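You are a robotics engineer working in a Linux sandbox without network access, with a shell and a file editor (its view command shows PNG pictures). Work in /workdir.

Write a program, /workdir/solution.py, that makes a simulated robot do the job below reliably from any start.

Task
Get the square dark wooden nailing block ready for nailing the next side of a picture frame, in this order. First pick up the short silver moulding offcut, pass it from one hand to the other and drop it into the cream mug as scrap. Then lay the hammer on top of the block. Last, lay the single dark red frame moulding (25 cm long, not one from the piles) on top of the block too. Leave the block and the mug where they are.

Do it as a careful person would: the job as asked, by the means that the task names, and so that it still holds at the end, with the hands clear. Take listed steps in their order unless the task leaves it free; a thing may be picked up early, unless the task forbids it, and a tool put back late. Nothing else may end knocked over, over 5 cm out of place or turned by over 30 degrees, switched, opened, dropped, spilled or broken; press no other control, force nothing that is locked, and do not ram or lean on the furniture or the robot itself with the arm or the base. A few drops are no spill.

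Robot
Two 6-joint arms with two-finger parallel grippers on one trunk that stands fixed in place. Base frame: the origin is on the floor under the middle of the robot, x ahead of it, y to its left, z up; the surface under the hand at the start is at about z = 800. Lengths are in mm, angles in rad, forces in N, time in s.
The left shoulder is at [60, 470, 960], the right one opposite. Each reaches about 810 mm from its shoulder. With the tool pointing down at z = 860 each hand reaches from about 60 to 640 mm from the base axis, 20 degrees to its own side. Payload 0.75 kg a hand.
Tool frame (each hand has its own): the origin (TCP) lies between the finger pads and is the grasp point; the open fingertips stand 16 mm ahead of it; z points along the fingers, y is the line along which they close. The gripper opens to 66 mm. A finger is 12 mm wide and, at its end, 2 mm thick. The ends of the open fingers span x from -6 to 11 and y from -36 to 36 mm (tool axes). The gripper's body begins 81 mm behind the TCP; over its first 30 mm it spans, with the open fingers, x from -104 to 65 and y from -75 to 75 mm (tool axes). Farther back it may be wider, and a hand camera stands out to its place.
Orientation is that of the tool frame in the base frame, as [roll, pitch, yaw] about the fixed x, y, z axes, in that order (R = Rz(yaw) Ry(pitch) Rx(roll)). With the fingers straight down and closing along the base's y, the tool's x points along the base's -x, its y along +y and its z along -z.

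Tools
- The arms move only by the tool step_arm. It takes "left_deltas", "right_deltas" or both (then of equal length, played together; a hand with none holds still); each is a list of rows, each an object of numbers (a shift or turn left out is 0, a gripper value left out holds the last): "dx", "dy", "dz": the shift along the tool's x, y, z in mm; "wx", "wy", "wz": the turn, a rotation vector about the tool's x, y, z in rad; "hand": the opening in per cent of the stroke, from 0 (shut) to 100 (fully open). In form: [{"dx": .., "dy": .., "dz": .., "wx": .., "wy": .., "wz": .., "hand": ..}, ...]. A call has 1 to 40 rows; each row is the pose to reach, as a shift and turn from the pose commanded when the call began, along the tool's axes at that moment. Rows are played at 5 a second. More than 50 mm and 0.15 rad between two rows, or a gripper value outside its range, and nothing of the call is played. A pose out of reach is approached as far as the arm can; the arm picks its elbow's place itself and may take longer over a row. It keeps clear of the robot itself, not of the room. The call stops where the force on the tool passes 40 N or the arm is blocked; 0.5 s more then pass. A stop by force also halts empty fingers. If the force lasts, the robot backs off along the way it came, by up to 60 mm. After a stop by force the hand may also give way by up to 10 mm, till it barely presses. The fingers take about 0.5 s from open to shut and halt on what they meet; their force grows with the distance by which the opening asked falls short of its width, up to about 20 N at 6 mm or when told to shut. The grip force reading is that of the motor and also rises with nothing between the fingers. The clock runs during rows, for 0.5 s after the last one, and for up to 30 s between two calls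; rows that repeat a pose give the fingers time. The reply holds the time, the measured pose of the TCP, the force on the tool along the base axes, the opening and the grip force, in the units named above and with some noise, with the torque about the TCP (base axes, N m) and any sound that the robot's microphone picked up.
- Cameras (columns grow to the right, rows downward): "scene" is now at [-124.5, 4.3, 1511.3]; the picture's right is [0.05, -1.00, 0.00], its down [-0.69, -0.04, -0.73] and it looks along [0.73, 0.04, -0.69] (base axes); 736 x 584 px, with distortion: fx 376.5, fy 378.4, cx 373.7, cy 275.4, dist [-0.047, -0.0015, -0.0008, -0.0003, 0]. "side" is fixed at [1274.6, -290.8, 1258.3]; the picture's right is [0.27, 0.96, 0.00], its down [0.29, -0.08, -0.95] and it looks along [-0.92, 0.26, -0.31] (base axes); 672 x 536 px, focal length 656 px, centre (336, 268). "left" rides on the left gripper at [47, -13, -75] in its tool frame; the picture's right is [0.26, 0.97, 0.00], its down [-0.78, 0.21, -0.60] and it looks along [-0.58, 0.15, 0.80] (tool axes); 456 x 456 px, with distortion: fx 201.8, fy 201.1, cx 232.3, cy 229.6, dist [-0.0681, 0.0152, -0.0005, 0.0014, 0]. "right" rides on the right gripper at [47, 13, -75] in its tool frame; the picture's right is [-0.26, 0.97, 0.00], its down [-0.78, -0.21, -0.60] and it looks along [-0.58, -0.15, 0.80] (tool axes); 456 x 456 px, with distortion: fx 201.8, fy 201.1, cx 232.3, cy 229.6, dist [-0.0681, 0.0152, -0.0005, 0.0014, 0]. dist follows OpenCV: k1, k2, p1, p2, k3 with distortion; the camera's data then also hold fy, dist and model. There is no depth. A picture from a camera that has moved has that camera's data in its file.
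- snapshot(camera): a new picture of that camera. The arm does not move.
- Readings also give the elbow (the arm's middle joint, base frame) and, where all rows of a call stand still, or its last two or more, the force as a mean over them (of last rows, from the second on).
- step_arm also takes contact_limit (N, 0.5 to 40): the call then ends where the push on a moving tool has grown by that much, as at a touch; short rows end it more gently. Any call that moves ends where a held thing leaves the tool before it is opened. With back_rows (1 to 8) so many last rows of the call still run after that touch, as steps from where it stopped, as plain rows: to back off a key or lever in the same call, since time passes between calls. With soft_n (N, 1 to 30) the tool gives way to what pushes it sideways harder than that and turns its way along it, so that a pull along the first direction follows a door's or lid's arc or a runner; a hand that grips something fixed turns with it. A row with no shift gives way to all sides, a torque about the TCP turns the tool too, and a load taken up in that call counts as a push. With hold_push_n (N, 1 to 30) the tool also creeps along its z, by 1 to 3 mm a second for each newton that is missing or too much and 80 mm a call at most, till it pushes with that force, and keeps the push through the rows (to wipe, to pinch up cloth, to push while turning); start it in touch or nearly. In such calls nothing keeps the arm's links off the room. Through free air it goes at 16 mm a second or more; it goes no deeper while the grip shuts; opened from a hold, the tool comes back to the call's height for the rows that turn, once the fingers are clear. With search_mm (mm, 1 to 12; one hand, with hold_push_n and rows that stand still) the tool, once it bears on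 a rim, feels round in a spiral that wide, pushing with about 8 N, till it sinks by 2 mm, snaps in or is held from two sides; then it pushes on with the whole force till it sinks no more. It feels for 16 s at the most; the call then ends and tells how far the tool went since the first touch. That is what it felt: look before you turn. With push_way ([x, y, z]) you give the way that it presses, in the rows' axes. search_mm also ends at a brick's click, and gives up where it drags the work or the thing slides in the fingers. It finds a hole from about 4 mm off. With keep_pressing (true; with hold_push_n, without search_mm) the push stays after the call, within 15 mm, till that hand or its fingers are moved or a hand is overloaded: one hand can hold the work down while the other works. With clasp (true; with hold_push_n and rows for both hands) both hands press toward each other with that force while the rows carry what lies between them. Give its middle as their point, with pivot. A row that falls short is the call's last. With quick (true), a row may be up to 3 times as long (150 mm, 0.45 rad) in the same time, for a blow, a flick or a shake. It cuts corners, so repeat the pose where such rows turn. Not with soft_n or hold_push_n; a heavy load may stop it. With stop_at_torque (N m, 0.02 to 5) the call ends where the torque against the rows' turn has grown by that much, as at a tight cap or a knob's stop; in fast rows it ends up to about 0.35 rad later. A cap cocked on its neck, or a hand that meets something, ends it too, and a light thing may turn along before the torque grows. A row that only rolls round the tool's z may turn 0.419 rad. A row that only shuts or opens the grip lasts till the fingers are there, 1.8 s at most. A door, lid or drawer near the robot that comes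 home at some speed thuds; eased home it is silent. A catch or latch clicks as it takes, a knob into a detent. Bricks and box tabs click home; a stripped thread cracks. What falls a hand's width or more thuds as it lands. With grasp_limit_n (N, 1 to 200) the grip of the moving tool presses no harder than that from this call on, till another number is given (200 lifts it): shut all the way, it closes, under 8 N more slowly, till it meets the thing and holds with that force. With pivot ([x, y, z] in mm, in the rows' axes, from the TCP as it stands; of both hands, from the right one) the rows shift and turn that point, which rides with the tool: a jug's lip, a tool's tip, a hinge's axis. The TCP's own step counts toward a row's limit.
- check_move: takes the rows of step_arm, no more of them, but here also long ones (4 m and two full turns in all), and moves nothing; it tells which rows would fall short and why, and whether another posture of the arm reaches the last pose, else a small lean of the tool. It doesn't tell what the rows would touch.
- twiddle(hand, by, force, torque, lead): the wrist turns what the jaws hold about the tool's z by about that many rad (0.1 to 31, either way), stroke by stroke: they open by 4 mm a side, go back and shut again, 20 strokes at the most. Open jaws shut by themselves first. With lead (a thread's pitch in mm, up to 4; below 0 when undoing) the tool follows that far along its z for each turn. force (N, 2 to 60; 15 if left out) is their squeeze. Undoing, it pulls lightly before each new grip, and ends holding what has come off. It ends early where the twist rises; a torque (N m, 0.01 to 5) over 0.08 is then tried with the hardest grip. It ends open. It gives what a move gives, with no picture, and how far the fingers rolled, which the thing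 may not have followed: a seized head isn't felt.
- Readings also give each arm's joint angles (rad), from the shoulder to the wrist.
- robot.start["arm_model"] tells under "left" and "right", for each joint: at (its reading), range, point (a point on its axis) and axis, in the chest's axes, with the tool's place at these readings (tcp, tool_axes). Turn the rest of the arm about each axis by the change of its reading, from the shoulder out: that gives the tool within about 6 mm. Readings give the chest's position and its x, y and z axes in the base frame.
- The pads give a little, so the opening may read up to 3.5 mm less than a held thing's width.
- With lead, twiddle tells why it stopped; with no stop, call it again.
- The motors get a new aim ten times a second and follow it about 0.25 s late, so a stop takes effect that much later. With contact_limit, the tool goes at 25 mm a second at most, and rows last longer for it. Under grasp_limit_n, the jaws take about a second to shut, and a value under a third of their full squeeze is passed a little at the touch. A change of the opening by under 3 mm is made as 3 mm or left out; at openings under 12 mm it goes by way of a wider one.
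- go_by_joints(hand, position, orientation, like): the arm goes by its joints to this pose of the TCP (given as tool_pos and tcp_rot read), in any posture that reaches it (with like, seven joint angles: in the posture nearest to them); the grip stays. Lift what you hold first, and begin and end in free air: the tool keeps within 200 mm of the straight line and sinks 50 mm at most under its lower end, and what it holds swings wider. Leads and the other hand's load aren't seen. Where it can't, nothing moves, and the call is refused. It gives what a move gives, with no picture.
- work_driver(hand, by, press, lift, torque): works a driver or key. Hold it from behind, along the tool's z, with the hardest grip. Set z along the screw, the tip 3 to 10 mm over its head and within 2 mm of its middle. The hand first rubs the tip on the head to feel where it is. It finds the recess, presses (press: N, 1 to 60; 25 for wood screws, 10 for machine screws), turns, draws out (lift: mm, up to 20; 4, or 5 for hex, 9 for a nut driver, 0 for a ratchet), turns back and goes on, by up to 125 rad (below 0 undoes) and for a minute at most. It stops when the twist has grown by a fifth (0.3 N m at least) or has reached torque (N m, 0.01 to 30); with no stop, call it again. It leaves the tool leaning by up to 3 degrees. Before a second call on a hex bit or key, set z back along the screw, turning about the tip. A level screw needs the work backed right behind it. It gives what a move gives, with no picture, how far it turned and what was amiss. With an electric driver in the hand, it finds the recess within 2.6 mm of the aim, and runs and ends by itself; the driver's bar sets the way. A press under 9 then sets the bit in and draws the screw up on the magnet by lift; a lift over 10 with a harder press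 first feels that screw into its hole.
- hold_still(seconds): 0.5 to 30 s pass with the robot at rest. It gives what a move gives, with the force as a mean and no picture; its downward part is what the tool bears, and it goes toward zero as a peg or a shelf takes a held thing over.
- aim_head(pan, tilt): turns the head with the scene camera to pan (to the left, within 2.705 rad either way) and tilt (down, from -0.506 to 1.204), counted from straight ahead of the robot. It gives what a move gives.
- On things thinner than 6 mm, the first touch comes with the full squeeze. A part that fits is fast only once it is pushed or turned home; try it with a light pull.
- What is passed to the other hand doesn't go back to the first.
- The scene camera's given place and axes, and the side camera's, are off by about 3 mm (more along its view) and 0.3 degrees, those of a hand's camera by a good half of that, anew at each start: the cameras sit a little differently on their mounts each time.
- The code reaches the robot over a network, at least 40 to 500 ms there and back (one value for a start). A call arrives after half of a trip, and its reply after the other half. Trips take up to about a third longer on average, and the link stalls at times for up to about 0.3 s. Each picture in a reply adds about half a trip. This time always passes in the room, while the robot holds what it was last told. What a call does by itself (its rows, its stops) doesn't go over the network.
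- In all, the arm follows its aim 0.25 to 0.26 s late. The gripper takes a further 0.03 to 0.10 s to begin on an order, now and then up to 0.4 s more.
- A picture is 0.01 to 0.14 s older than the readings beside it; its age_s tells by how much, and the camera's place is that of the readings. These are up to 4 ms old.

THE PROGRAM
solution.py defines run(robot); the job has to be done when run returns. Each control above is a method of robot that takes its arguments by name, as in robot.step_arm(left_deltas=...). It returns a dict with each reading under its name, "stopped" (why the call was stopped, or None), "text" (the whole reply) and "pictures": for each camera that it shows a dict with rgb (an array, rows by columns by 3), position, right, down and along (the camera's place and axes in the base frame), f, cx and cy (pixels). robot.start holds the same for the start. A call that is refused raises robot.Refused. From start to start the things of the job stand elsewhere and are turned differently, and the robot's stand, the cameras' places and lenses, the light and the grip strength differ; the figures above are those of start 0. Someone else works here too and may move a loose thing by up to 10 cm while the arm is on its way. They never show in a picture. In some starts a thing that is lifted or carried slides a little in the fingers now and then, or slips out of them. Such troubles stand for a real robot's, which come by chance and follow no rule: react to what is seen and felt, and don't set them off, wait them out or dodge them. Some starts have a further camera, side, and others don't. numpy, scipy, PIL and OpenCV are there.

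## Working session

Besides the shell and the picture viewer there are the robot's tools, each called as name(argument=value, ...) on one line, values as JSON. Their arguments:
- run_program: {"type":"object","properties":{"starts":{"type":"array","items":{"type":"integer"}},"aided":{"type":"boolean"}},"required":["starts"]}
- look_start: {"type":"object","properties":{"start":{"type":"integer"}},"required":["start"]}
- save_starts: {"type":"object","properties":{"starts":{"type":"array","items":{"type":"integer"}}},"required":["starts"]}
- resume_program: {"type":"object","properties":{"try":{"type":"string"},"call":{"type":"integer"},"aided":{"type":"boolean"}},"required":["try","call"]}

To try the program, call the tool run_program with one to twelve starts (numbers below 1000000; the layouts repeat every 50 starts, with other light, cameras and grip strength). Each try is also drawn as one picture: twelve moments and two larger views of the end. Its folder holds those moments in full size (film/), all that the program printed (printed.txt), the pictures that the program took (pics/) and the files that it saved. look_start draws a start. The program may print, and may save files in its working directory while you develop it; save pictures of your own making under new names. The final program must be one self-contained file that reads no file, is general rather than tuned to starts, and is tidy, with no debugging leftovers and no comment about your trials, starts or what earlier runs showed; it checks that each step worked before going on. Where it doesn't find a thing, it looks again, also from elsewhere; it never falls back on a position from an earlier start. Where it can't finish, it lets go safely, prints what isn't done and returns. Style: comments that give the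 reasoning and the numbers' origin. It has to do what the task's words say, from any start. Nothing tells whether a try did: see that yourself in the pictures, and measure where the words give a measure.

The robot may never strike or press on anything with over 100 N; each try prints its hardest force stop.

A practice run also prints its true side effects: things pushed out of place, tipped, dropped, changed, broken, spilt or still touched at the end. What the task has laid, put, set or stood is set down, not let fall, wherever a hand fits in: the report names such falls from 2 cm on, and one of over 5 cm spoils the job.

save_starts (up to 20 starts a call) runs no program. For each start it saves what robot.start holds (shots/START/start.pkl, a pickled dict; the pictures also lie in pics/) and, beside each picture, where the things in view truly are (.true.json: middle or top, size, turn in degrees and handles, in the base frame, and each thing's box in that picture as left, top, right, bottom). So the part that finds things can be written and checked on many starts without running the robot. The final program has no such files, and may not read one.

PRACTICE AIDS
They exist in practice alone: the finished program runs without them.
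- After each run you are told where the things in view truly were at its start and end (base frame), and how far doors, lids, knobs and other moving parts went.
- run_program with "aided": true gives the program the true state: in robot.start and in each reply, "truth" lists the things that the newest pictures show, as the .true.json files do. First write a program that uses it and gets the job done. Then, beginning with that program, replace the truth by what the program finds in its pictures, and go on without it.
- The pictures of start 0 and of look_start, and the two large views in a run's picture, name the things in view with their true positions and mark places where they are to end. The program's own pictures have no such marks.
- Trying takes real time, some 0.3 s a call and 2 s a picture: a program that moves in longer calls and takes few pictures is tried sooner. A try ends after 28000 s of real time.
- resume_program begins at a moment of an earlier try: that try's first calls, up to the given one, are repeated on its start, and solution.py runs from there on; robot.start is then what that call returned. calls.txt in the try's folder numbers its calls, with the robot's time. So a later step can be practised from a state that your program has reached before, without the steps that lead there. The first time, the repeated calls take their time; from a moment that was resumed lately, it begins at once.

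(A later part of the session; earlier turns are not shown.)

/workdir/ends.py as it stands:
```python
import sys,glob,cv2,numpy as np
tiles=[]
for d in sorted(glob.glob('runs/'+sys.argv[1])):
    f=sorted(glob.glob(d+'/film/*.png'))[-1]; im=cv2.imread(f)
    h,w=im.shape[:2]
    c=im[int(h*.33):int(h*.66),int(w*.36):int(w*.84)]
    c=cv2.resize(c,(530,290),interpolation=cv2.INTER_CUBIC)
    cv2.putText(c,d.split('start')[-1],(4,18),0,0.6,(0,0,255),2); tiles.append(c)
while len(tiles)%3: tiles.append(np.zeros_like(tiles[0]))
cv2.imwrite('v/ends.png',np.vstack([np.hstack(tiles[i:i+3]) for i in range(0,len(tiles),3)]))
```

run_program(starts=[402,409,411,414,416,418,421,425,429,430,434,438])

```text
start 402: the program ran to its end; ended at 208 s after 119 calls; force stops 0; side effects: none; picture: runs/036_start402/film.png
truly, at the start (base frame, mm): silver moulding offcut middle [385.0, 401.0, 809.0], turned -63.0 degrees; mug middle [423.0, -420.0, 847.0], turned -28.0 degrees; hammer middle [628.0, -242.0, 810.0], turned -18.0 degrees; nailing block top [522.0, 50.0, 830.0], turned -91.0 degrees; twenty-five centimetre red frame moulding middle [531.0, 279.0, 809.0], turned -12.0 degrees; nailing block middle [530.0, 50.0, 818.0], turned -90.0 degrees; drill speed switch middle [423.0, -537.0, 826.0], slid to 0.0 (shut 0.0, open 10.0); drill clutch ring middle [487.0, -568.0, 825.0], turned to -0.0 degrees (shut 0.0, open 288.0); cordless drill middle [423.0, -610.0, 825.0], turned -3.0 degrees
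truly, at the end (base frame, mm): silver moulding offcut middle [413.0, -404.0, 838.0], turned 57.0 degrees; mug middle [423.0, -420.0, 847.0], turned -28.0 degrees; hammer middle [526.0, 33.0, 843.0], turned 18.0 degrees; nailing block top [522.0, 51.0, 830.0], turned -91.0 degrees; twenty-five centimetre red frame moulding middle [492.0, 112.0, 839.0], turned 14.0 degrees; drill speed switch middle [423.0, -537.0, 826.0], slid to 0.0 (shut 0.0, open 10.0); cordless drill middle [423.0, -610.0, 825.0], turned -3.0 degrees; charcoal picture frame middle [294.0, -624.0, 827.0], turned -92.0 degrees; drill trigger middle [448.0, -607.0, 825.0], slid to -0.0 (shut 0.0, open 8.0); black picture frame middle [292.0, -622.0, 809.0], turned -90.0 degrees; drill clutch ring middle [487.0, -568.0, 825.0], turned to -0.0 degrees (shut 0.0, open 288.0); drill chuck middle [520.0, -570.0, 824.0], turned to -0.0 degrees (shut 0.0, open 360.0); rear battery catch middle [386.0, -699.0, 826.0], turned to -0.0 degrees (shut 0.0, open 10.0); drill battery middle [414.0, -699.0, 825.0], turned -3.0 degrees; black spacer strip middle [566.0, -670.0, 803.0], turned -161.0 degrees; black spacer strip middle [582.0, -655.0, 803.0], turned -161.0 degrees
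truly, parts that move: drill speed switch slides from 0 (shut) to 10 (open) mm: 0 at the start, 0 to 0 on the way, 0 at the end; drill clutch ring turns from 0 (shut) to 288 (open) degrees: -0 at the start, -0 to -0 on the way, -0 at the end; drill trigger slides from 0 (shut) to 8 (open) mm: -0 at the start, -0 to -0 on the way, -0 at the end; drill chuck turns from 0 (shut) to 360 (open) degrees: -0 at the start, -0 to -0 on the way, -0 at the end; rear battery catch turns from 0 (shut) to 10 (open) degrees: -0 at the start, -0 to -0 on the way, -0 at the end; blue mini drawer slides from 0 (shut) to 88 (open) mm: -0 at the start, -0 to -0 on the way, -0 at the end; red mini drawer slides from 0 (shut) to 88 (open) mm: 0 at the start, 0 to 0 on the way, 0 at the end; front clamp screw turns from 0 (shut) to 1440 (open) degrees: 0 at the start, 0 to 0 on the way, 0 at the end
Done.

start 409: the program ran to its end; ended at 187 s after 122 calls; force stops 0; side effects: none; picture: runs/036_start409/film.png
truly, at the start (base frame, mm): silver moulding offcut middle [348.0, 269.0, 809.0], turned -46.0 degrees; mug middle [296.0, -190.0, 847.0], turned 46.0 degrees; hammer middle [702.0, -223.0, 810.0], turned -22.0 degrees; nailing block top [522.0, 50.0, 830.0], turned -91.0 degrees; twenty-five centimetre red frame moulding middle [575.0, 292.0, 809.0], turned 24.0 degrees; nailing block middle [530.0, 50.0, 818.0], turned -90.0 degrees
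truly, at the end (base frame, mm): silver moulding offcut middle [289.0, -195.0, 837.0], turned 59.0 degrees; mug middle [296.0, -190.0, 847.0], turned 46.0 degrees; hammer middle [543.0, 32.0, 844.0], turned 11.0 degrees; nailing block top [522.0, 50.0, 830.0], turned -91.0 degrees; twenty-five centimetre red frame moulding middle [491.0, 111.0, 839.0], turned 7.0 degrees; drill speed switch middle [423.0, -537.0, 826.0], slid to 0.0 (shut 0.0, open 10.0); cordless drill middle [423.0, -610.0, 825.0], turned -3.0 degrees; charcoal picture frame middle [294.0, -624.0, 827.0], turned -92.0 degrees; drill trigger middle [448.0, -608.0, 825.0], slid to -0.0 (shut 0.0, open 8.0); black picture frame middle [292.0, -622.0, 809.0], turned -90.0 degrees; drill clutch ring middle [487.0, -568.0, 825.0], turned to -0.0 degrees (shut 0.0, open 288.0); drill chuck middle [520.0, -570.0, 824.0], turned to -0.0 degrees (shut 0.0, open 360.0); rear battery catch middle [385.0, -699.0, 826.0], turned to -0.0 degrees (shut 0.0, open 10.0); drill battery middle [414.0, -699.0, 825.0], turned -3.0 degrees; black spacer strip middle [566.0, -671.0, 803.0], turned -161.0 degrees; black spacer strip middle [581.0, -655.0, 803.0], turned -161.0 degrees
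truly, parts that move: drill speed switch slides from 0 (shut) to 10 (open) mm: 0 at the start, 0 to 0 on the way, 0 at the end; drill trigger slides from 0 (shut) to 8 (open) mm: -0 at the start, -0 to -0 on the way, -0 at the end; drill clutch ring turns from 0 (shut) to 288 (open) degrees: -0 at the start, -0 to -0 on the way, -0 at the end; drill chuck turns from 0 (shut) to 360 (open) degrees: -0 at the start, -0 to -0 on the way, -0 at the end; rear battery catch turns from 0 (shut) to 10 (open) degrees: -0 at the start, -0 to -0 on the way, -0 at the end; front clamp screw turns from 0 (shut) to 1440 (open) degrees: 0 at the start, 0 to 0 on the way, 0 at the end; red mini drawer slides from 0 (shut) to 88 (open) mm: 0 at the start, 0 to 0 on the way, 0 at the end; blue mini drawer slides from 0 (shut) to 88 (open) mm: -0 at the start, -0 to -0 on the way, -0 at the end
Done.

start 411: the program ran to its end; ended at 192 s after 125 calls; force stops 0; side effects: none; picture: runs/036_start411/film.png
truly, at the start (base frame, mm): silver moulding offcut middle [292.0, 354.0, 809.0], turned 27.0 degrees; mug middle [303.0, -406.0, 847.0], turned 136.0 degrees; hammer middle [581.0, -275.0, 810.0], turned -31.0 degrees; nailing block top [522.0, 0.0, 830.0], turned -91.0 degrees; twenty-five centimetre red frame moulding middle [553.0, 292.0, 809.0], turned 141.0 degrees; nailing block middle [530.0, 0.0, 818.0], turned -90.0 degrees
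truly, at the end (base frame, mm): silver moulding offcut middle [320.0, -427.0, 838.0], turned -68.0 degrees; mug middle [303.0, -406.0, 847.0], turned 136.0 degrees; hammer middle [533.0, -29.0, 844.0], turned 6.0 degrees; nailing block top [523.0, 1.0, 830.0], turned -91.0 degrees; twenty-five centimetre red frame moulding middle [488.0, 64.0, 839.0], turned 176.0 degrees; drill speed switch middle [423.0, -587.0, 826.0], slid to 0.0 (shut 0.0, open 10.0); cordless drill middle [423.0, -660.0, 825.0], turned -3.0 degrees; charcoal picture frame middle [294.0, -674.0, 827.0], turned -92.0 degrees; drill clutch ring middle [487.0, -618.0, 825.0], turned to -0.0 degrees (shut 0.0, open 288.0); drill trigger middle [448.0, -658.0, 825.0], slid to -0.0 (shut 0.0, open 8.0); black picture frame middle [292.0, -672.0, 809.0], turned -90.0 degrees; drill chuck middle [520.0, -620.0, 824.0], turned to -0.0 degrees (shut 0.0, open 360.0); rear battery catch middle [385.0, -749.0, 826.0], turned to -0.0 degrees (shut 0.0, open 10.0); drill battery middle [414.0, -749.0, 825.0], turned -3.0 degrees; front clamp screw middle [508.0, 710.0, 823.0], turned to 0.0 degrees (shut 0.0, open 1440.0); front clamp jaw middle [560.0, 710.0, 821.0], slid to 0.0 (shut 0.0, open 12.0)
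truly, parts that move: drill speed switch slides from 0 (shut) to 10 (open) mm: 0 at the start, 0 to 0 on the way, 0 at the end; drill clutch ring turns from 0 (shut) to 288 (open) degrees: -0 at the start, -0 to -0 on the way, -0 at the end; drill trigger slides from 0 (shut) to 8 (open) mm: -0 at the start, -0 to -0 on the way, -0 at the end; drill chuck turns from 0 (shut) to 360 (open) degrees: -0 at the start, -0 to -0 on the way, -0 at the end; rear battery catch turns from 0 (shut) to 10 (open) degrees: -0 at the start, -0 to -0 on the way, -0 at the end; front clamp screw turns from 0 (shut) to 1440 (open) degrees: 0 at the start, 0 to 0 on the way, 0 at the end; red mini drawer slides from 0 (shut) to 88 (open) mm: 0 at the start, 0 to 0 on the way, 0 at the end; front clamp jaw slides from 0 (shut) to 12 (open) mm: 0 at the start, 0 to 0 on the way, 0 at the end
Done.

start 414: the program ran to its end; ended at 207 s after 131 calls; force stops 1, the hardest at 40 N; side effects: none; picture: runs/036_start414/film.png
truly, at the start (base frame, mm): silver moulding offcut middle [303.0, 388.0, 809.0], turned -150.0 degrees; mug middle [330.0, -239.0, 847.0], turned -57.0 degrees; hammer middle [539.0, -225.0, 810.0], turned -135.0 degrees; nailing block top [522.0, 50.0, 830.0], turned -91.0 degrees; twenty-five centimetre red frame moulding middle [454.0, 312.0, 809.0], turned 101.0 degrees; nailing block middle [530.0, 50.0, 818.0], turned -90.0 degrees
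truly, at the end (base frame, mm): silver moulding offcut middle [312.0, -218.0, 839.0], turned -60.0 degrees; mug middle [330.0, -239.0, 847.0], turned -57.0 degrees; hammer middle [511.0, -26.0, 840.0], turned -163.0 degrees; nailing block top [522.0, 48.0, 830.0], turned -91.0 degrees; twenty-five centimetre red frame moulding middle [500.0, 104.0, 839.0], turned -167.0 degrees; drill speed switch middle [423.0, -537.0, 826.0], slid to 0.0 (shut 0.0, open 10.0); cordless drill middle [423.0, -610.0, 825.0], turned -3.0 degrees; charcoal picture frame middle [294.0, -624.0, 827.0], turned -92.0 degrees; drill trigger middle [448.0, -608.0, 825.0], slid to -0.0 (shut 0.0, open 8.0); black picture frame middle [292.0, -622.0, 809.0], turned -90.0 degrees; drill clutch ring middle [487.0, -568.0, 825.0], turned to -0.0 degrees (shut 0.0, open 288.0); drill chuck middle [520.0, -570.0, 824.0], turned to -0.0 degrees (shut 0.0, open 360.0); rear battery catch middle [385.0, -699.0, 826.0], turned to -0.0 degrees (shut 0.0, open 10.0); drill battery middle [414.0, -699.0, 825.0], turned -3.0 degrees; front battery catch middle [442.0, -702.0, 825.0], turned to -0.0 degrees (shut 0.0, open 10.0); black spacer strip middle [566.0, -671.0, 803.0], turned -161.0 degrees
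truly, parts that move: drill speed switch slides from 0 (shut) to 10 (open) mm: 0 at the start, 0 to 0 on the way, 0 at the end; drill trigger slides from 0 (shut) to 8 (open) mm: -0 at the start, -0 to -0 on the way, -0 at the end; drill clutch ring turns from 0 (shut) to 288 (open) degrees: -0 at the start, -0 to -0 on the way, -0 at the end; drill chuck turns from 0 (shut) to 360 (open) degrees: -0 at the start, -0 to -0 on the way, -0 at the end; rear battery catch turns from 0 (shut) to 10 (open) degrees: -0 at the start, -0 to -0 on the way, -0 at the end; front battery catch turns from 0 (shut) to 10 (open) degrees: -0 at the start, -0 to -0 on the way, -0 at the end; front clamp screw turns from 0 (shut) to 1440 (open) degrees: 0 at the start, 0 to 0 on the way, 0 at the end; red mini drawer slides from 0 (shut) to 88 (open) mm: 0 at the start, 0 to 0 on the way, 0 at the end
Done.

start 416: the program ran to its end; ended at 230 s after 120 calls; force stops 0; side effects: none; picture: runs/036_start416/film.png
truly, at the start (base frame, mm): silver moulding offcut middle [269.0, 320.0, 809.0], turned -124.0 degrees; mug middle [323.0, -171.0, 847.0], turned -180.0 degrees; hammer middle [535.0, -257.0, 810.0], turned -66.0 degrees; nailing block top [522.0, 50.0, 830.0], turned -91.0 degrees; twenty-five centimetre red frame moulding middle [547.0, 369.0, 809.0], turned 158.0 degrees; nailing block middle [530.0, 50.0, 818.0], turned -90.0 degrees
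truly, at the end (base frame, mm): silver moulding offcut middle [334.0, -164.0, 838.0], turned -41.0 degrees; mug middle [323.0, -171.0, 847.0], turned -179.0 degrees; hammer middle [503.0, -12.0, 840.0], turned -165.0 degrees; nailing block top [522.0, 50.0, 830.0], turned -91.0 degrees; twenty-five centimetre red frame moulding middle [491.0, 83.0, 839.0], turned -165.0 degrees; drill speed switch middle [423.0, -537.0, 826.0], slid to 0.0 (shut 0.0, open 10.0); cordless drill middle [423.0, -610.0, 825.0], turned -3.0 degrees; charcoal picture frame middle [294.0, -624.0, 827.0], turned -92.0 degrees; drill trigger middle [448.0, -608.0, 825.0], slid to -0.0 (shut 0.0, open 8.0); black picture frame middle [292.0, -622.0, 809.0], turned -90.0 degrees; drill clutch ring middle [487.0, -568.0, 825.0], turned to -0.0 degrees (shut 0.0, open 288.0); drill chuck middle [520.0, -570.0, 824.0], turned to -0.0 degrees (shut 0.0, open 360.0); rear battery catch middle [385.0, -699.0, 826.0], turned to -0.0 degrees (shut 0.0, open 10.0); drill battery middle [414.0, -699.0, 825.0], turned -3.0 degrees; black spacer strip middle [566.0, -671.0, 803.0], turned -161.0 degrees; black spacer strip middle [581.0, -655.0, 803.0], turned -161.0 degrees
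truly, parts that move: drill speed switch slides from 0 (shut) to 10 (open) mm: 0 at the start, 0 to 0 on the way, 0 at the end; drill trigger slides from 0 (shut) to 8 (open) mm: -0 at the start, -0 to -0 on the way, -0 at the end; drill clutch ring turns from 0 (shut) to 288 (open) degrees: -0 at the start, -0 to -0 on the way, -0 at the end; drill chuck turns from 0 (shut) to 360 (open) degrees: -0 at the start, -0 to -0 on the way, -0 at the end; rear battery catch turns from 0 (shut) to 10 (open) degrees: -0 at the start, -0 to -0 on the way, -0 at the end; front clamp screw turns from 0 (shut) to 1440 (open) degrees: 0 at the start, 0 to 0 on the way, 0 at the end; red mini drawer slides from 0 (shut) to 88 (open) mm: 0 at the start, 0 to 0 on the way, 0 at the end; blue mini drawer slides from 0 (shut) to 88 (open) mm: -0 at the start, -0 to -0 on the way, -0 at the end
Done.

start 418: the program ran to its end; ended at 210 s after 122 calls; force stops 0; side effects: none; picture: runs/036_start418/film.png
truly, at the start (base frame, mm): silver moulding offcut middle [416.0, 396.0, 809.0], turned 97.0 degrees; mug middle [405.0, -285.0, 847.0], turned 37.0 degrees; hammer middle [608.0, -330.0, 810.0], turned -123.0 degrees; nailing block top [572.0, 50.0, 830.0], turned -91.0 degrees; twenty-five centimetre red frame moulding middle [571.0, 324.0, 809.0], turned -141.0 degrees; nailing block middle [580.0, 50.0, 818.0], turned -90.0 degrees
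truly, at the end (base frame, mm): silver moulding offcut middle [385.0, -288.0, 838.0], turned -54.0 degrees; mug middle [405.0, -285.0, 847.0], turned 37.0 degrees; hammer middle [511.0, -18.0, 840.0], turned -158.0 degrees; nailing block top [573.0, 48.0, 830.0], turned -90.0 degrees; twenty-five centimetre red frame moulding middle [555.0, 102.0, 839.0], turned -170.0 degrees; charcoal picture frame middle [344.0, -624.0, 827.0], turned -92.0 degrees; drill speed switch middle [473.0, -537.0, 826.0], slid to 0.0 (shut 0.0, open 10.0); black picture frame middle [342.0, -622.0, 809.0], turned -90.0 degrees; cordless drill middle [473.0, -610.0, 825.0], turned -3.0 degrees; drill trigger middle [498.0, -608.0, 825.0], slid to -0.0 (shut 0.0, open 8.0); drill clutch ring middle [537.0, -568.0, 825.0], turned to -0.0 degrees (shut 0.0, open 288.0); rear battery catch middle [435.0, -699.0, 826.0], turned to -0.0 degrees (shut 0.0, open 10.0); drill chuck middle [570.0, -570.0, 824.0], turned to -0.0 degrees (shut 0.0, open 360.0); drill battery middle [464.0, -699.0, 825.0], turned -3.0 degrees; black spacer strip middle [616.0, -671.0, 803.0], turned -161.0 degrees; black spacer strip middle [611.0, -683.0, 803.0], turned -161.0 degrees
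truly, parts that move: drill speed switch slides from 0 (shut) to 10 (open) mm: 0 at the start, 0 to 0 on the way, 0 at the end; drill trigger slides from 0 (shut) to 8 (open) mm: -0 at the start, -0 to -0 on the way, -0 at the end; drill clutch ring turns from 0 (shut) to 288 (open) degrees: -0 at the start, -0 to -0 on the way, -0 at the end; rear battery catch turns from 0 (shut) to 10 (open) degrees: -0 at the start, -0 to -0 on the way, -0 at the end; drill chuck turns from 0 (shut) to 360 (open) degrees: -0 at the start, -0 to -0 on the way, -0 at the end; front clamp screw turns from 0 (shut) to 1440 (open) degrees: 0 at the start, 0 to 0 on the way, 0 at the end; blue mini drawer slides from 0 (shut) to 88 (open) mm: -0 at the start, -0 to -0 on the way, -0 at the end; red mini drawer slides from 0 (shut) to 88 (open) mm: 0 at the start, 0 to 0 on the way, 0 at the end
Done.

start 421: the program ran to its end; ended at 192 s after 125 calls; force stops 0; side effects: none; picture: runs/036_start421/film.png
truly, at the start (base frame, mm): silver moulding offcut middle [331.0, 424.0, 809.0], turned -67.0 degrees; mug middle [314.0, -189.0, 847.0], turned 133.0 degrees; hammer middle [539.0, -287.0, 810.0], turned -74.0 degrees; nailing block top [522.0, 50.0, 830.0], turned -91.0 degrees; twenty-five centimetre red frame moulding middle [428.0, 207.0, 809.0], turned 9.0 degrees; nailing block middle [530.0, 50.0, 818.0], turned -90.0 degrees; drill speed switch middle [423.0, -537.0, 826.0], slid to 0.0 (shut 0.0, open 10.0); drill clutch ring middle [487.0, -568.0, 825.0], turned to -0.0 degrees (shut 0.0, open 288.0); cordless drill middle [423.0, -610.0, 825.0], turned -3.0 degrees
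truly, at the end (base frame, mm): silver moulding offcut middle [330.0, -212.0, 838.0], turned -70.0 degrees; mug middle [314.0, -189.0, 847.0], turned 133.0 degrees; hammer middle [528.0, 28.0, 844.0], turned 17.0 degrees; nailing block top [522.0, 50.0, 830.0], turned -91.0 degrees; twenty-five centimetre red frame moulding middle [479.0, 100.0, 839.0], turned 6.0 degrees; drill speed switch middle [423.0, -537.0, 826.0], slid to 0.0 (shut 0.0, open 10.0); cordless drill middle [423.0, -610.0, 825.0], turned -3.0 degrees; charcoal picture frame middle [294.0, -624.0, 827.0], turned -92.0 degrees; drill trigger middle [448.0, -607.0, 825.0], slid to -0.0 (shut 0.0, open 8.0); black picture frame middle [292.0, -622.0, 809.0], turned -90.0 degrees; drill clutch ring middle [487.0, -568.0, 825.0], turned to -0.0 degrees (shut 0.0, open 288.0); drill chuck middle [520.0, -570.0, 824.0], turned to -0.0 degrees (shut 0.0, open 360.0); rear battery catch middle [386.0, -699.0, 826.0], turned to -0.0 degrees (shut 0.0, open 10.0); drill battery middle [414.0, -699.0, 825.0], turned -3.0 degrees; front battery catch middle [442.0, -702.0, 825.0], turned to -0.0 degrees (shut 0.0, open 10.0); black spacer strip middle [566.0, -670.0, 803.0], turned -161.0 degrees
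truly, parts that move: drill speed switch slides from 0 (shut) to 10 (open) mm: 0 at the start, 0 to 0 on the way, 0 at the end; drill clutch ring turns from 0 (shut) to 288 (open) degrees: -0 at the start, -0 to -0 on the way, -0 at the end; drill trigger slides from 0 (shut) to 8 (open) mm: -0 at the start, -0 to -0 on the way, -0 at the end; drill chuck turns from 0 (shut) to 360 (open) degrees: -0 at the start, -0 to -0 on the way, -0 at the end; rear battery catch turns from 0 (shut) to 10 (open) degrees: -0 at the start, -0 to -0 on the way, -0 at the end; front battery catch turns from 0 (shut) to 10 (open) degrees: -0 at the start, -0 to -0 on the way, -0 at the end; front clamp screw turns from 0 (shut) to 1440 (open) degrees: 0 at the start, 0 to 0 on the way, 0 at the end; red mini drawer slides from 0 (shut) to 88 (open) mm: 0 at the start, 0 to 0 on the way, 0 at the end
Done.

start 425: the program ran to its end; ended at 217 s after 144 calls; force stops 0; side effects: none; picture: runs/036_start425/film.png
truly, at the start (base frame, mm): silver moulding offcut middle [363.0, 397.0, 809.0], turned -22.0 degrees; mug middle [283.0, -170.0, 847.0], turned 108.0 degrees; hammer middle [544.0, -253.0, 810.0], turned -45.0 degrees; nailing block top [522.0, 50.0, 830.0], turned -91.0 degrees; twenty-five centimetre red frame moulding middle [558.0, 270.0, 809.0], turned -5.0 degrees; nailing block middle [530.0, 50.0, 818.0], turned -90.0 degrees
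truly, at the end (base frame, mm): silver moulding offcut middle [291.0, -177.0, 837.0], turned 73.0 degrees; mug middle [283.0, -170.0, 847.0], turned 108.0 degrees; hammer middle [520.0, 21.0, 840.0], turned 12.0 degrees; nailing block top [522.0, 50.0, 830.0], turned -91.0 degrees; twenty-five centimetre red frame moulding middle [478.0, 91.0, 839.0], turned 2.0 degrees; drill speed switch middle [423.0, -537.0, 826.0], slid to 0.0 (shut 0.0, open 10.0); cordless drill middle [423.0, -610.0, 825.0], turned -3.0 degrees; charcoal picture frame middle [294.0, -624.0, 827.0], turned -92.0 degrees; drill trigger middle [448.0, -607.0, 825.0], slid to -0.0 (shut 0.0, open 8.0); black picture frame middle [292.0, -622.0, 809.0], turned -90.0 degrees; drill clutch ring middle [487.0, -568.0, 825.0], turned to -0.0 degrees (shut 0.0, open 288.0); drill chuck middle [520.0, -570.0, 824.0], turned to -0.0 degrees (shut 0.0, open 360.0); rear battery catch middle [386.0, -699.0, 826.0], turned to -0.0 degrees (shut 0.0, open 10.0); drill battery middle [414.0, -699.0, 825.0], turned -3.0 degrees; black spacer strip middle [566.0, -670.0, 803.0], turned -161.0 degrees; black spacer strip middle [582.0, -655.0, 803.0], turned -161.0 degrees
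truly, parts that move: drill speed switch slides from 0 (shut) to 10 (open) mm: 0 at the start, 0 to 0 on the way, 0 at the end; drill trigger slides from 0 (shut) to 8 (open) mm: -0 at the start, -0 to -0 on the way, -0 at the end; drill clutch ring turns from 0 (shut) to 288 (open) degrees: -0 at the start, -0 to -0 on the way, -0 at the end; drill chuck turns from 0 (shut) to 360 (open) degrees: -0 at the start, -0 to -0 on the way, -0 at the end; rear battery catch turns from 0 (shut) to 10 (open) degrees: -0 at the start, -0 to -0 on the way, -0 at the end; blue mini drawer slides from 0 (shut) to 88 (open) mm: -0 at the start, -0 to -0 on the way, -0 at the end; red mini drawer slides from 0 (shut) to 88 (open) mm: 0 at the start, 0 to 0 on the way, 0 at the end; front clamp screw turns from 0 (shut) to 1440 (open) degrees: 0 at the start, 0 to 0 on the way, 0 at the end
Setback: the silver offcut slipped in the left hand.
Done.

start 429: the program ran to its end; ended at 275 s after 163 calls; force stops 2, the hardest at 40 N; side effects: none; picture: runs/036_start429/film.png
truly, at the start (base frame, mm): silver moulding offcut middle [381.0, 406.0, 809.0], turned 171.0 degrees; mug middle [286.0, -233.0, 847.0], turned -79.0 degrees; hammer middle [595.0, -235.0, 810.0], turned -77.0 degrees; nailing block top [522.0, 50.0, 830.0], turned -91.0 degrees; twenty-five centimetre red frame moulding middle [473.0, 365.0, 809.0], turned -87.0 degrees; nailing block middle [530.0, 50.0, 818.0], turned -90.0 degrees
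truly, at the end (base frame, mm): silver moulding offcut middle [280.0, -224.0, 837.0], turned 68.0 degrees; mug middle [286.0, -233.0, 847.0], turned -79.0 degrees; hammer middle [482.0, -12.0, 840.0], turned -158.0 degrees; nailing block top [522.0, 50.0, 830.0], turned -91.0 degrees; twenty-five centimetre red frame moulding middle [502.0, 103.0, 839.0], turned 16.0 degrees; drill speed switch middle [423.0, -537.0, 826.0], slid to 0.0 (shut 0.0, open 10.0); cordless drill middle [423.0, -610.0, 825.0], turned -3.0 degrees; charcoal picture frame middle [294.0, -624.0, 827.0], turned -92.0 degrees; drill trigger middle [448.0, -608.0, 825.0], slid to -0.0 (shut 0.0, open 8.0); black picture frame middle [292.0, -622.0, 809.0], turned -90.0 degrees; drill clutch ring middle [487.0, -568.0, 825.0], turned to -0.0 degrees (shut 0.0, open 288.0); drill chuck middle [520.0, -570.0, 824.0], turned to -0.0 degrees (shut 0.0, open 360.0); rear battery catch middle [385.0, -699.0, 826.0], turned to -0.0 degrees (shut 0.0, open 10.0); drill battery middle [414.0, -699.0, 825.0], turned -3.0 degrees; black spacer strip middle [566.0, -671.0, 803.0], turned -161.0 degrees; black spacer strip middle [581.0, -655.0, 803.0], turned -161.0 degrees
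truly, parts that move: drill speed switch slides from 0 (shut) to 10 (open) mm: 0 at the start, 0 to 0 on the way, 0 at the end; drill trigger slides from 0 (shut) to 8 (open) mm: -0 at the start, -0 to -0 on the way, -0 at the end; drill clutch ring turns from 0 (shut) to 288 (open) degrees: -0 at the start, -0 to -0 on the way, -0 at the end; drill chuck turns from 0 (shut) to 360 (open) degrees: -0 at the start, -0 to -0 on the way, -0 at the end; rear battery catch turns from 0 (shut) to 10 (open) degrees: -0 at the start, -0 to -0 on the way, -0 at the end; blue mini drawer slides from 0 (shut) to 88 (open) mm: -0 at the start, -0 to -0 on the way, -0 at the end; red mini drawer slides from 0 (shut) to 88 (open) mm: 0 at the start, 0 to 0 on the way, 0 at the end; front clamp screw turns from 0 (shut) to 1440 (open) degrees: 0 at the start, 0 to 0 on the way, 0 at the end
Setback: the hammer slipped in the right hand.
Done.

start 430: the program ran to its end; ended at 266 s after 141 calls; force stops 0; side effects: none; picture: runs/036_start430/film.png
truly, at the start (base frame, mm): silver moulding offcut middle [356.0, 434.0, 809.0], turned 158.0 degrees; mug middle [334.0, -356.0, 847.0], turned -88.0 degrees; hammer middle [583.0, -209.0, 810.0], turned -88.0 degrees; nailing block top [522.0, 50.0, 830.0], turned -91.0 degrees; twenty-five centimetre red frame moulding middle [370.0, 155.0, 809.0], turned -87.0 degrees; nailing block middle [530.0, 50.0, 818.0], turned -90.0 degrees; drill speed switch middle [423.0, -537.0, 826.0], slid to 0.0 (shut 0.0, open 10.0); drill clutch ring middle [487.0, -568.0, 825.0], turned to -0.0 degrees (shut 0.0, open 288.0); cordless drill middle [423.0, -610.0, 825.0], turned -3.0 degrees
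truly, at the end (base frame, mm): silver moulding offcut middle [327.0, -321.0, 855.0], turned -69.0 degrees; mug middle [334.0, -356.0, 847.0], turned -88.0 degrees; hammer middle [482.0, -2.0, 840.0], turned -164.0 degrees; nailing block top [523.0, 49.0, 830.0], turned -91.0 degrees; twenty-five centimetre red frame moulding middle [503.0, 117.0, 839.0], turned 11.0 degrees; drill speed switch middle [423.0, -537.0, 826.0], slid to 0.0 (shut 0.0, open 10.0); cordless drill middle [423.0, -610.0, 825.0], turned -3.0 degrees; charcoal picture frame middle [294.0, -624.0, 827.0], turned -92.0 degrees; drill trigger middle [448.0, -607.0, 825.0], slid to -0.0 (shut 0.0, open 8.0); black picture frame middle [292.0, -622.0, 809.0], turned -90.0 degrees; drill clutch ring middle [487.0, -568.0, 825.0], turned to -0.0 degrees (shut 0.0, open 288.0); drill chuck middle [520.0, -570.0, 824.0], turned to -0.0 degrees (shut 0.0, open 360.0); rear battery catch middle [386.0, -699.0, 826.0], turned to -0.0 degrees (shut 0.0, open 10.0); drill battery middle [414.0, -699.0, 825.0], turned -3.0 degrees; front battery catch middle [442.0, -702.0, 825.0], turned to -0.0 degrees (shut 0.0, open 10.0); black spacer strip middle [566.0, -670.0, 803.0], turned -161.0 degrees
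truly, parts that move: drill speed switch slides from 0 (shut) to 10 (open) mm: 0 at the start, 0 to 0 on the way, 0 at the end; drill clutch ring turns from 0 (shut) to 288 (open) degrees: -0 at the start, -0 to -0 on the way, -0 at the end; drill trigger slides from 0 (shut) to 8 (open) mm: -0 at the start, -0 to -0 on the way, -0 at the end; drill chuck turns from 0 (shut) to 360 (open) degrees: -0 at the start, -0 to -0 on the way, -0 at the end; rear battery catch turns from 0 (shut) to 10 (open) degrees: -0 at the start, -0 to -0 on the way, -0 at the end; front battery catch turns from 0 (shut) to 10 (open) degrees: -0 at the start, -0 to -0 on the way, -0 at the end; front clamp screw turns from 0 (shut) to 1440 (open) degrees: 0 at the start, 0 to 0 on the way, 0 at the end; red mini drawer slides from 0 (shut) to 88 (open) mm: 0 at the start, 0 to 0 on the way, 0 at the end
Done.

start 434: the program ran to its end; ended at 213 s after 127 calls; force stops 0; side effects: none; picture: runs/036_start434/film.png
truly, at the start (base frame, mm): silver moulding offcut middle [294.0, 408.0, 809.0], turned 104.0 degrees; mug middle [379.0, -268.0, 847.0], turned 112.0 degrees; hammer middle [583.0, -300.0, 810.0], turned -52.0 degrees; nailing block top [522.0, 50.0, 830.0], turned -91.0 degrees; twenty-five centimetre red frame moulding middle [529.0, 322.0, 809.0], turned -117.0 degrees; nailing block middle [530.0, 50.0, 818.0], turned -90.0 degrees
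truly, at the end (base frame, mm): silver moulding offcut middle [379.0, -292.0, 838.0], turned 52.0 degrees; mug middle [379.0, -269.0, 847.0], turned 112.0 degrees; hammer middle [498.0, -8.0, 840.0], turned -168.0 degrees; nailing block top [522.0, 50.0, 830.0], turned -91.0 degrees; twenty-five centimetre red frame moulding middle [489.0, 93.0, 839.0], turned -165.0 degrees; drill speed switch middle [423.0, -537.0, 826.0], slid to 0.0 (shut 0.0, open 10.0); cordless drill middle [423.0, -610.0, 825.0], turned -3.0 degrees; charcoal picture frame middle [294.0, -624.0, 827.0], turned -92.0 degrees; drill trigger middle [448.0, -608.0, 825.0], slid to -0.0 (shut 0.0, open 8.0); black picture frame middle [292.0, -622.0, 809.0], turned -90.0 degrees; drill clutch ring middle [487.0, -568.0, 825.0], turned to -0.0 degrees (shut 0.0, open 288.0); drill chuck middle [520.0, -570.0, 824.0], turned to -0.0 degrees (shut 0.0, open 360.0); rear battery catch middle [385.0, -699.0, 826.0], turned to -0.0 degrees (shut 0.0, open 10.0); drill battery middle [414.0, -699.0, 825.0], turned -3.0 degrees; black spacer strip middle [566.0, -671.0, 803.0], turned -161.0 degrees; black spacer strip middle [581.0, -655.0, 803.0], turned -161.0 degrees
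truly, parts that move: drill speed switch slides from 0 (shut) to 10 (open) mm: 0 at the start, 0 to 0 on the way, 0 at the end; drill trigger slides from 0 (shut) to 8 (open) mm: -0 at the start, -0 to -0 on the way, -0 at the end; drill clutch ring turns from 0 (shut) to 288 (open) degrees: -0 at the start, -0 to -0 on the way, -0 at the end; drill chuck turns from 0 (shut) to 360 (open) degrees: -0 at the start, -0 to -0 on the way, -0 at the end; rear battery catch turns from 0 (shut) to 10 (open) degrees: -0 at the start, -0 to -0 on the way, -0 at the end; front clamp screw turns from 0 (shut) to 1440 (open) degrees: 0 at the start, 0 to 0 on the way, 0 at the end; red mini drawer slides from 0 (shut) to 88 (open) mm: 0 at the start, 0 to 0 on the way, 0 at the end; blue mini drawer slides from 0 (shut) to 88 (open) mm: -0 at the start, -0 to -0 on the way, -0 at the end
Done.

start 438: the program ran to its end; ended at 202 s after 118 calls; force stops 0; side effects: none; picture: runs/036_start438/film.png
truly, at the start (base frame, mm): silver moulding offcut middle [378.0, 240.0, 809.0], turned -118.0 degrees; mug middle [406.0, -423.0, 847.0], turned 4.0 degrees; hammer middle [631.0, -332.0, 810.0], turned -28.0 degrees; nailing block top [572.0, 0.0, 830.0], turned -91.0 degrees; twenty-five centimetre red frame moulding middle [569.0, 258.0, 809.0], turned -114.0 degrees; nailing block middle [580.0, 0.0, 818.0], turned -90.0 degrees
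truly, at the end (base frame, mm): silver moulding offcut middle [394.0, -415.0, 838.0], turned 56.0 degrees; mug middle [406.0, -423.0, 847.0], turned 4.0 degrees; hammer middle [573.0, -10.0, 842.0], turned 13.0 degrees; nailing block top [573.0, -2.0, 830.0], turned -91.0 degrees; twenty-five centimetre red frame moulding middle [544.0, 74.0, 839.0], turned -173.0 degrees; drill speed switch middle [473.0, -587.0, 826.0], slid to 0.0 (shut 0.0, open 10.0); charcoal picture frame middle [344.0, -674.0, 827.0], turned -92.0 degrees; cordless drill middle [473.0, -660.0, 825.0], turned -3.0 degrees; black picture frame middle [342.0, -672.0, 809.0], turned -90.0 degrees; drill trigger middle [498.0, -657.0, 825.0], slid to -0.0 (shut 0.0, open 8.0); drill clutch ring middle [537.0, -618.0, 825.0], turned to -0.0 degrees (shut 0.0, open 288.0); drill chuck middle [570.0, -620.0, 824.0], turned to -0.0 degrees (shut 0.0, open 360.0); rear battery catch middle [436.0, -749.0, 826.0], turned to -0.0 degrees (shut 0.0, open 10.0); drill battery middle [464.0, -749.0, 825.0], turned -3.0 degrees; front clamp screw middle [558.0, 710.0, 823.0], turned to 0.0 degrees (shut 0.0, open 1440.0); flat-nose pliers middle [402.0, 810.0, 807.0], turned -90.0 degrees
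truly, parts that move: drill speed switch slides from 0 (shut) to 10 (open) mm: 0 at the start, 0 to 0 on the way, 0 at the end; drill trigger slides from 0 (shut) to 8 (open) mm: -0 at the start, -0 to -0 on the way, -0 at the end; drill clutch ring turns from 0 (shut) to 288 (open) degrees: -0 at the start, -0 to -0 on the way, -0 at the end; drill chuck turns from 0 (shut) to 360 (open) degrees: -0 at the start, -0 to -0 on the way, -0 at the end; rear battery catch turns from 0 (shut) to 10 (open) degrees: -0 at the start, -0 to -0 on the way, -0 at the end; pliers handle turns from 0 (shut) to 14 (open) degrees: 14 at the start, 14 to 14 on the way, 14 at the end; front clamp screw turns from 0 (shut) to 1440 (open) degrees: 0 at the start, 0 to 0 on the way, 0 at the end; front clamp jaw slides from 0 (shut) to 12 (open) mm: 0 at the start, 0 to 0 on the way, 0 at the end
Done.
```

```bash
cd /workdir && cmp solution.py old/solution_036.py && python ends.py '036*'; ls runs/036_start430/pics | grep png | tr '\n' ' '
```

```text
000_left.png 000_right.png 000_scene.png 000_side.png 004_scene.png 007_left.png 009_left.png 012_left.png 014_left.png 029_right.png 035_right.png 041_right.png 049_right.png 053_right.png 078_scene.png 081_right.png 083_right.png 087_right.png 098_scene.png 117_scene.png 120_left.png 122_left.png 138_scene.png 140_left.png 143_left.png 145_left.png 147_left.png 155_scene.png 170_scene.png 
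```

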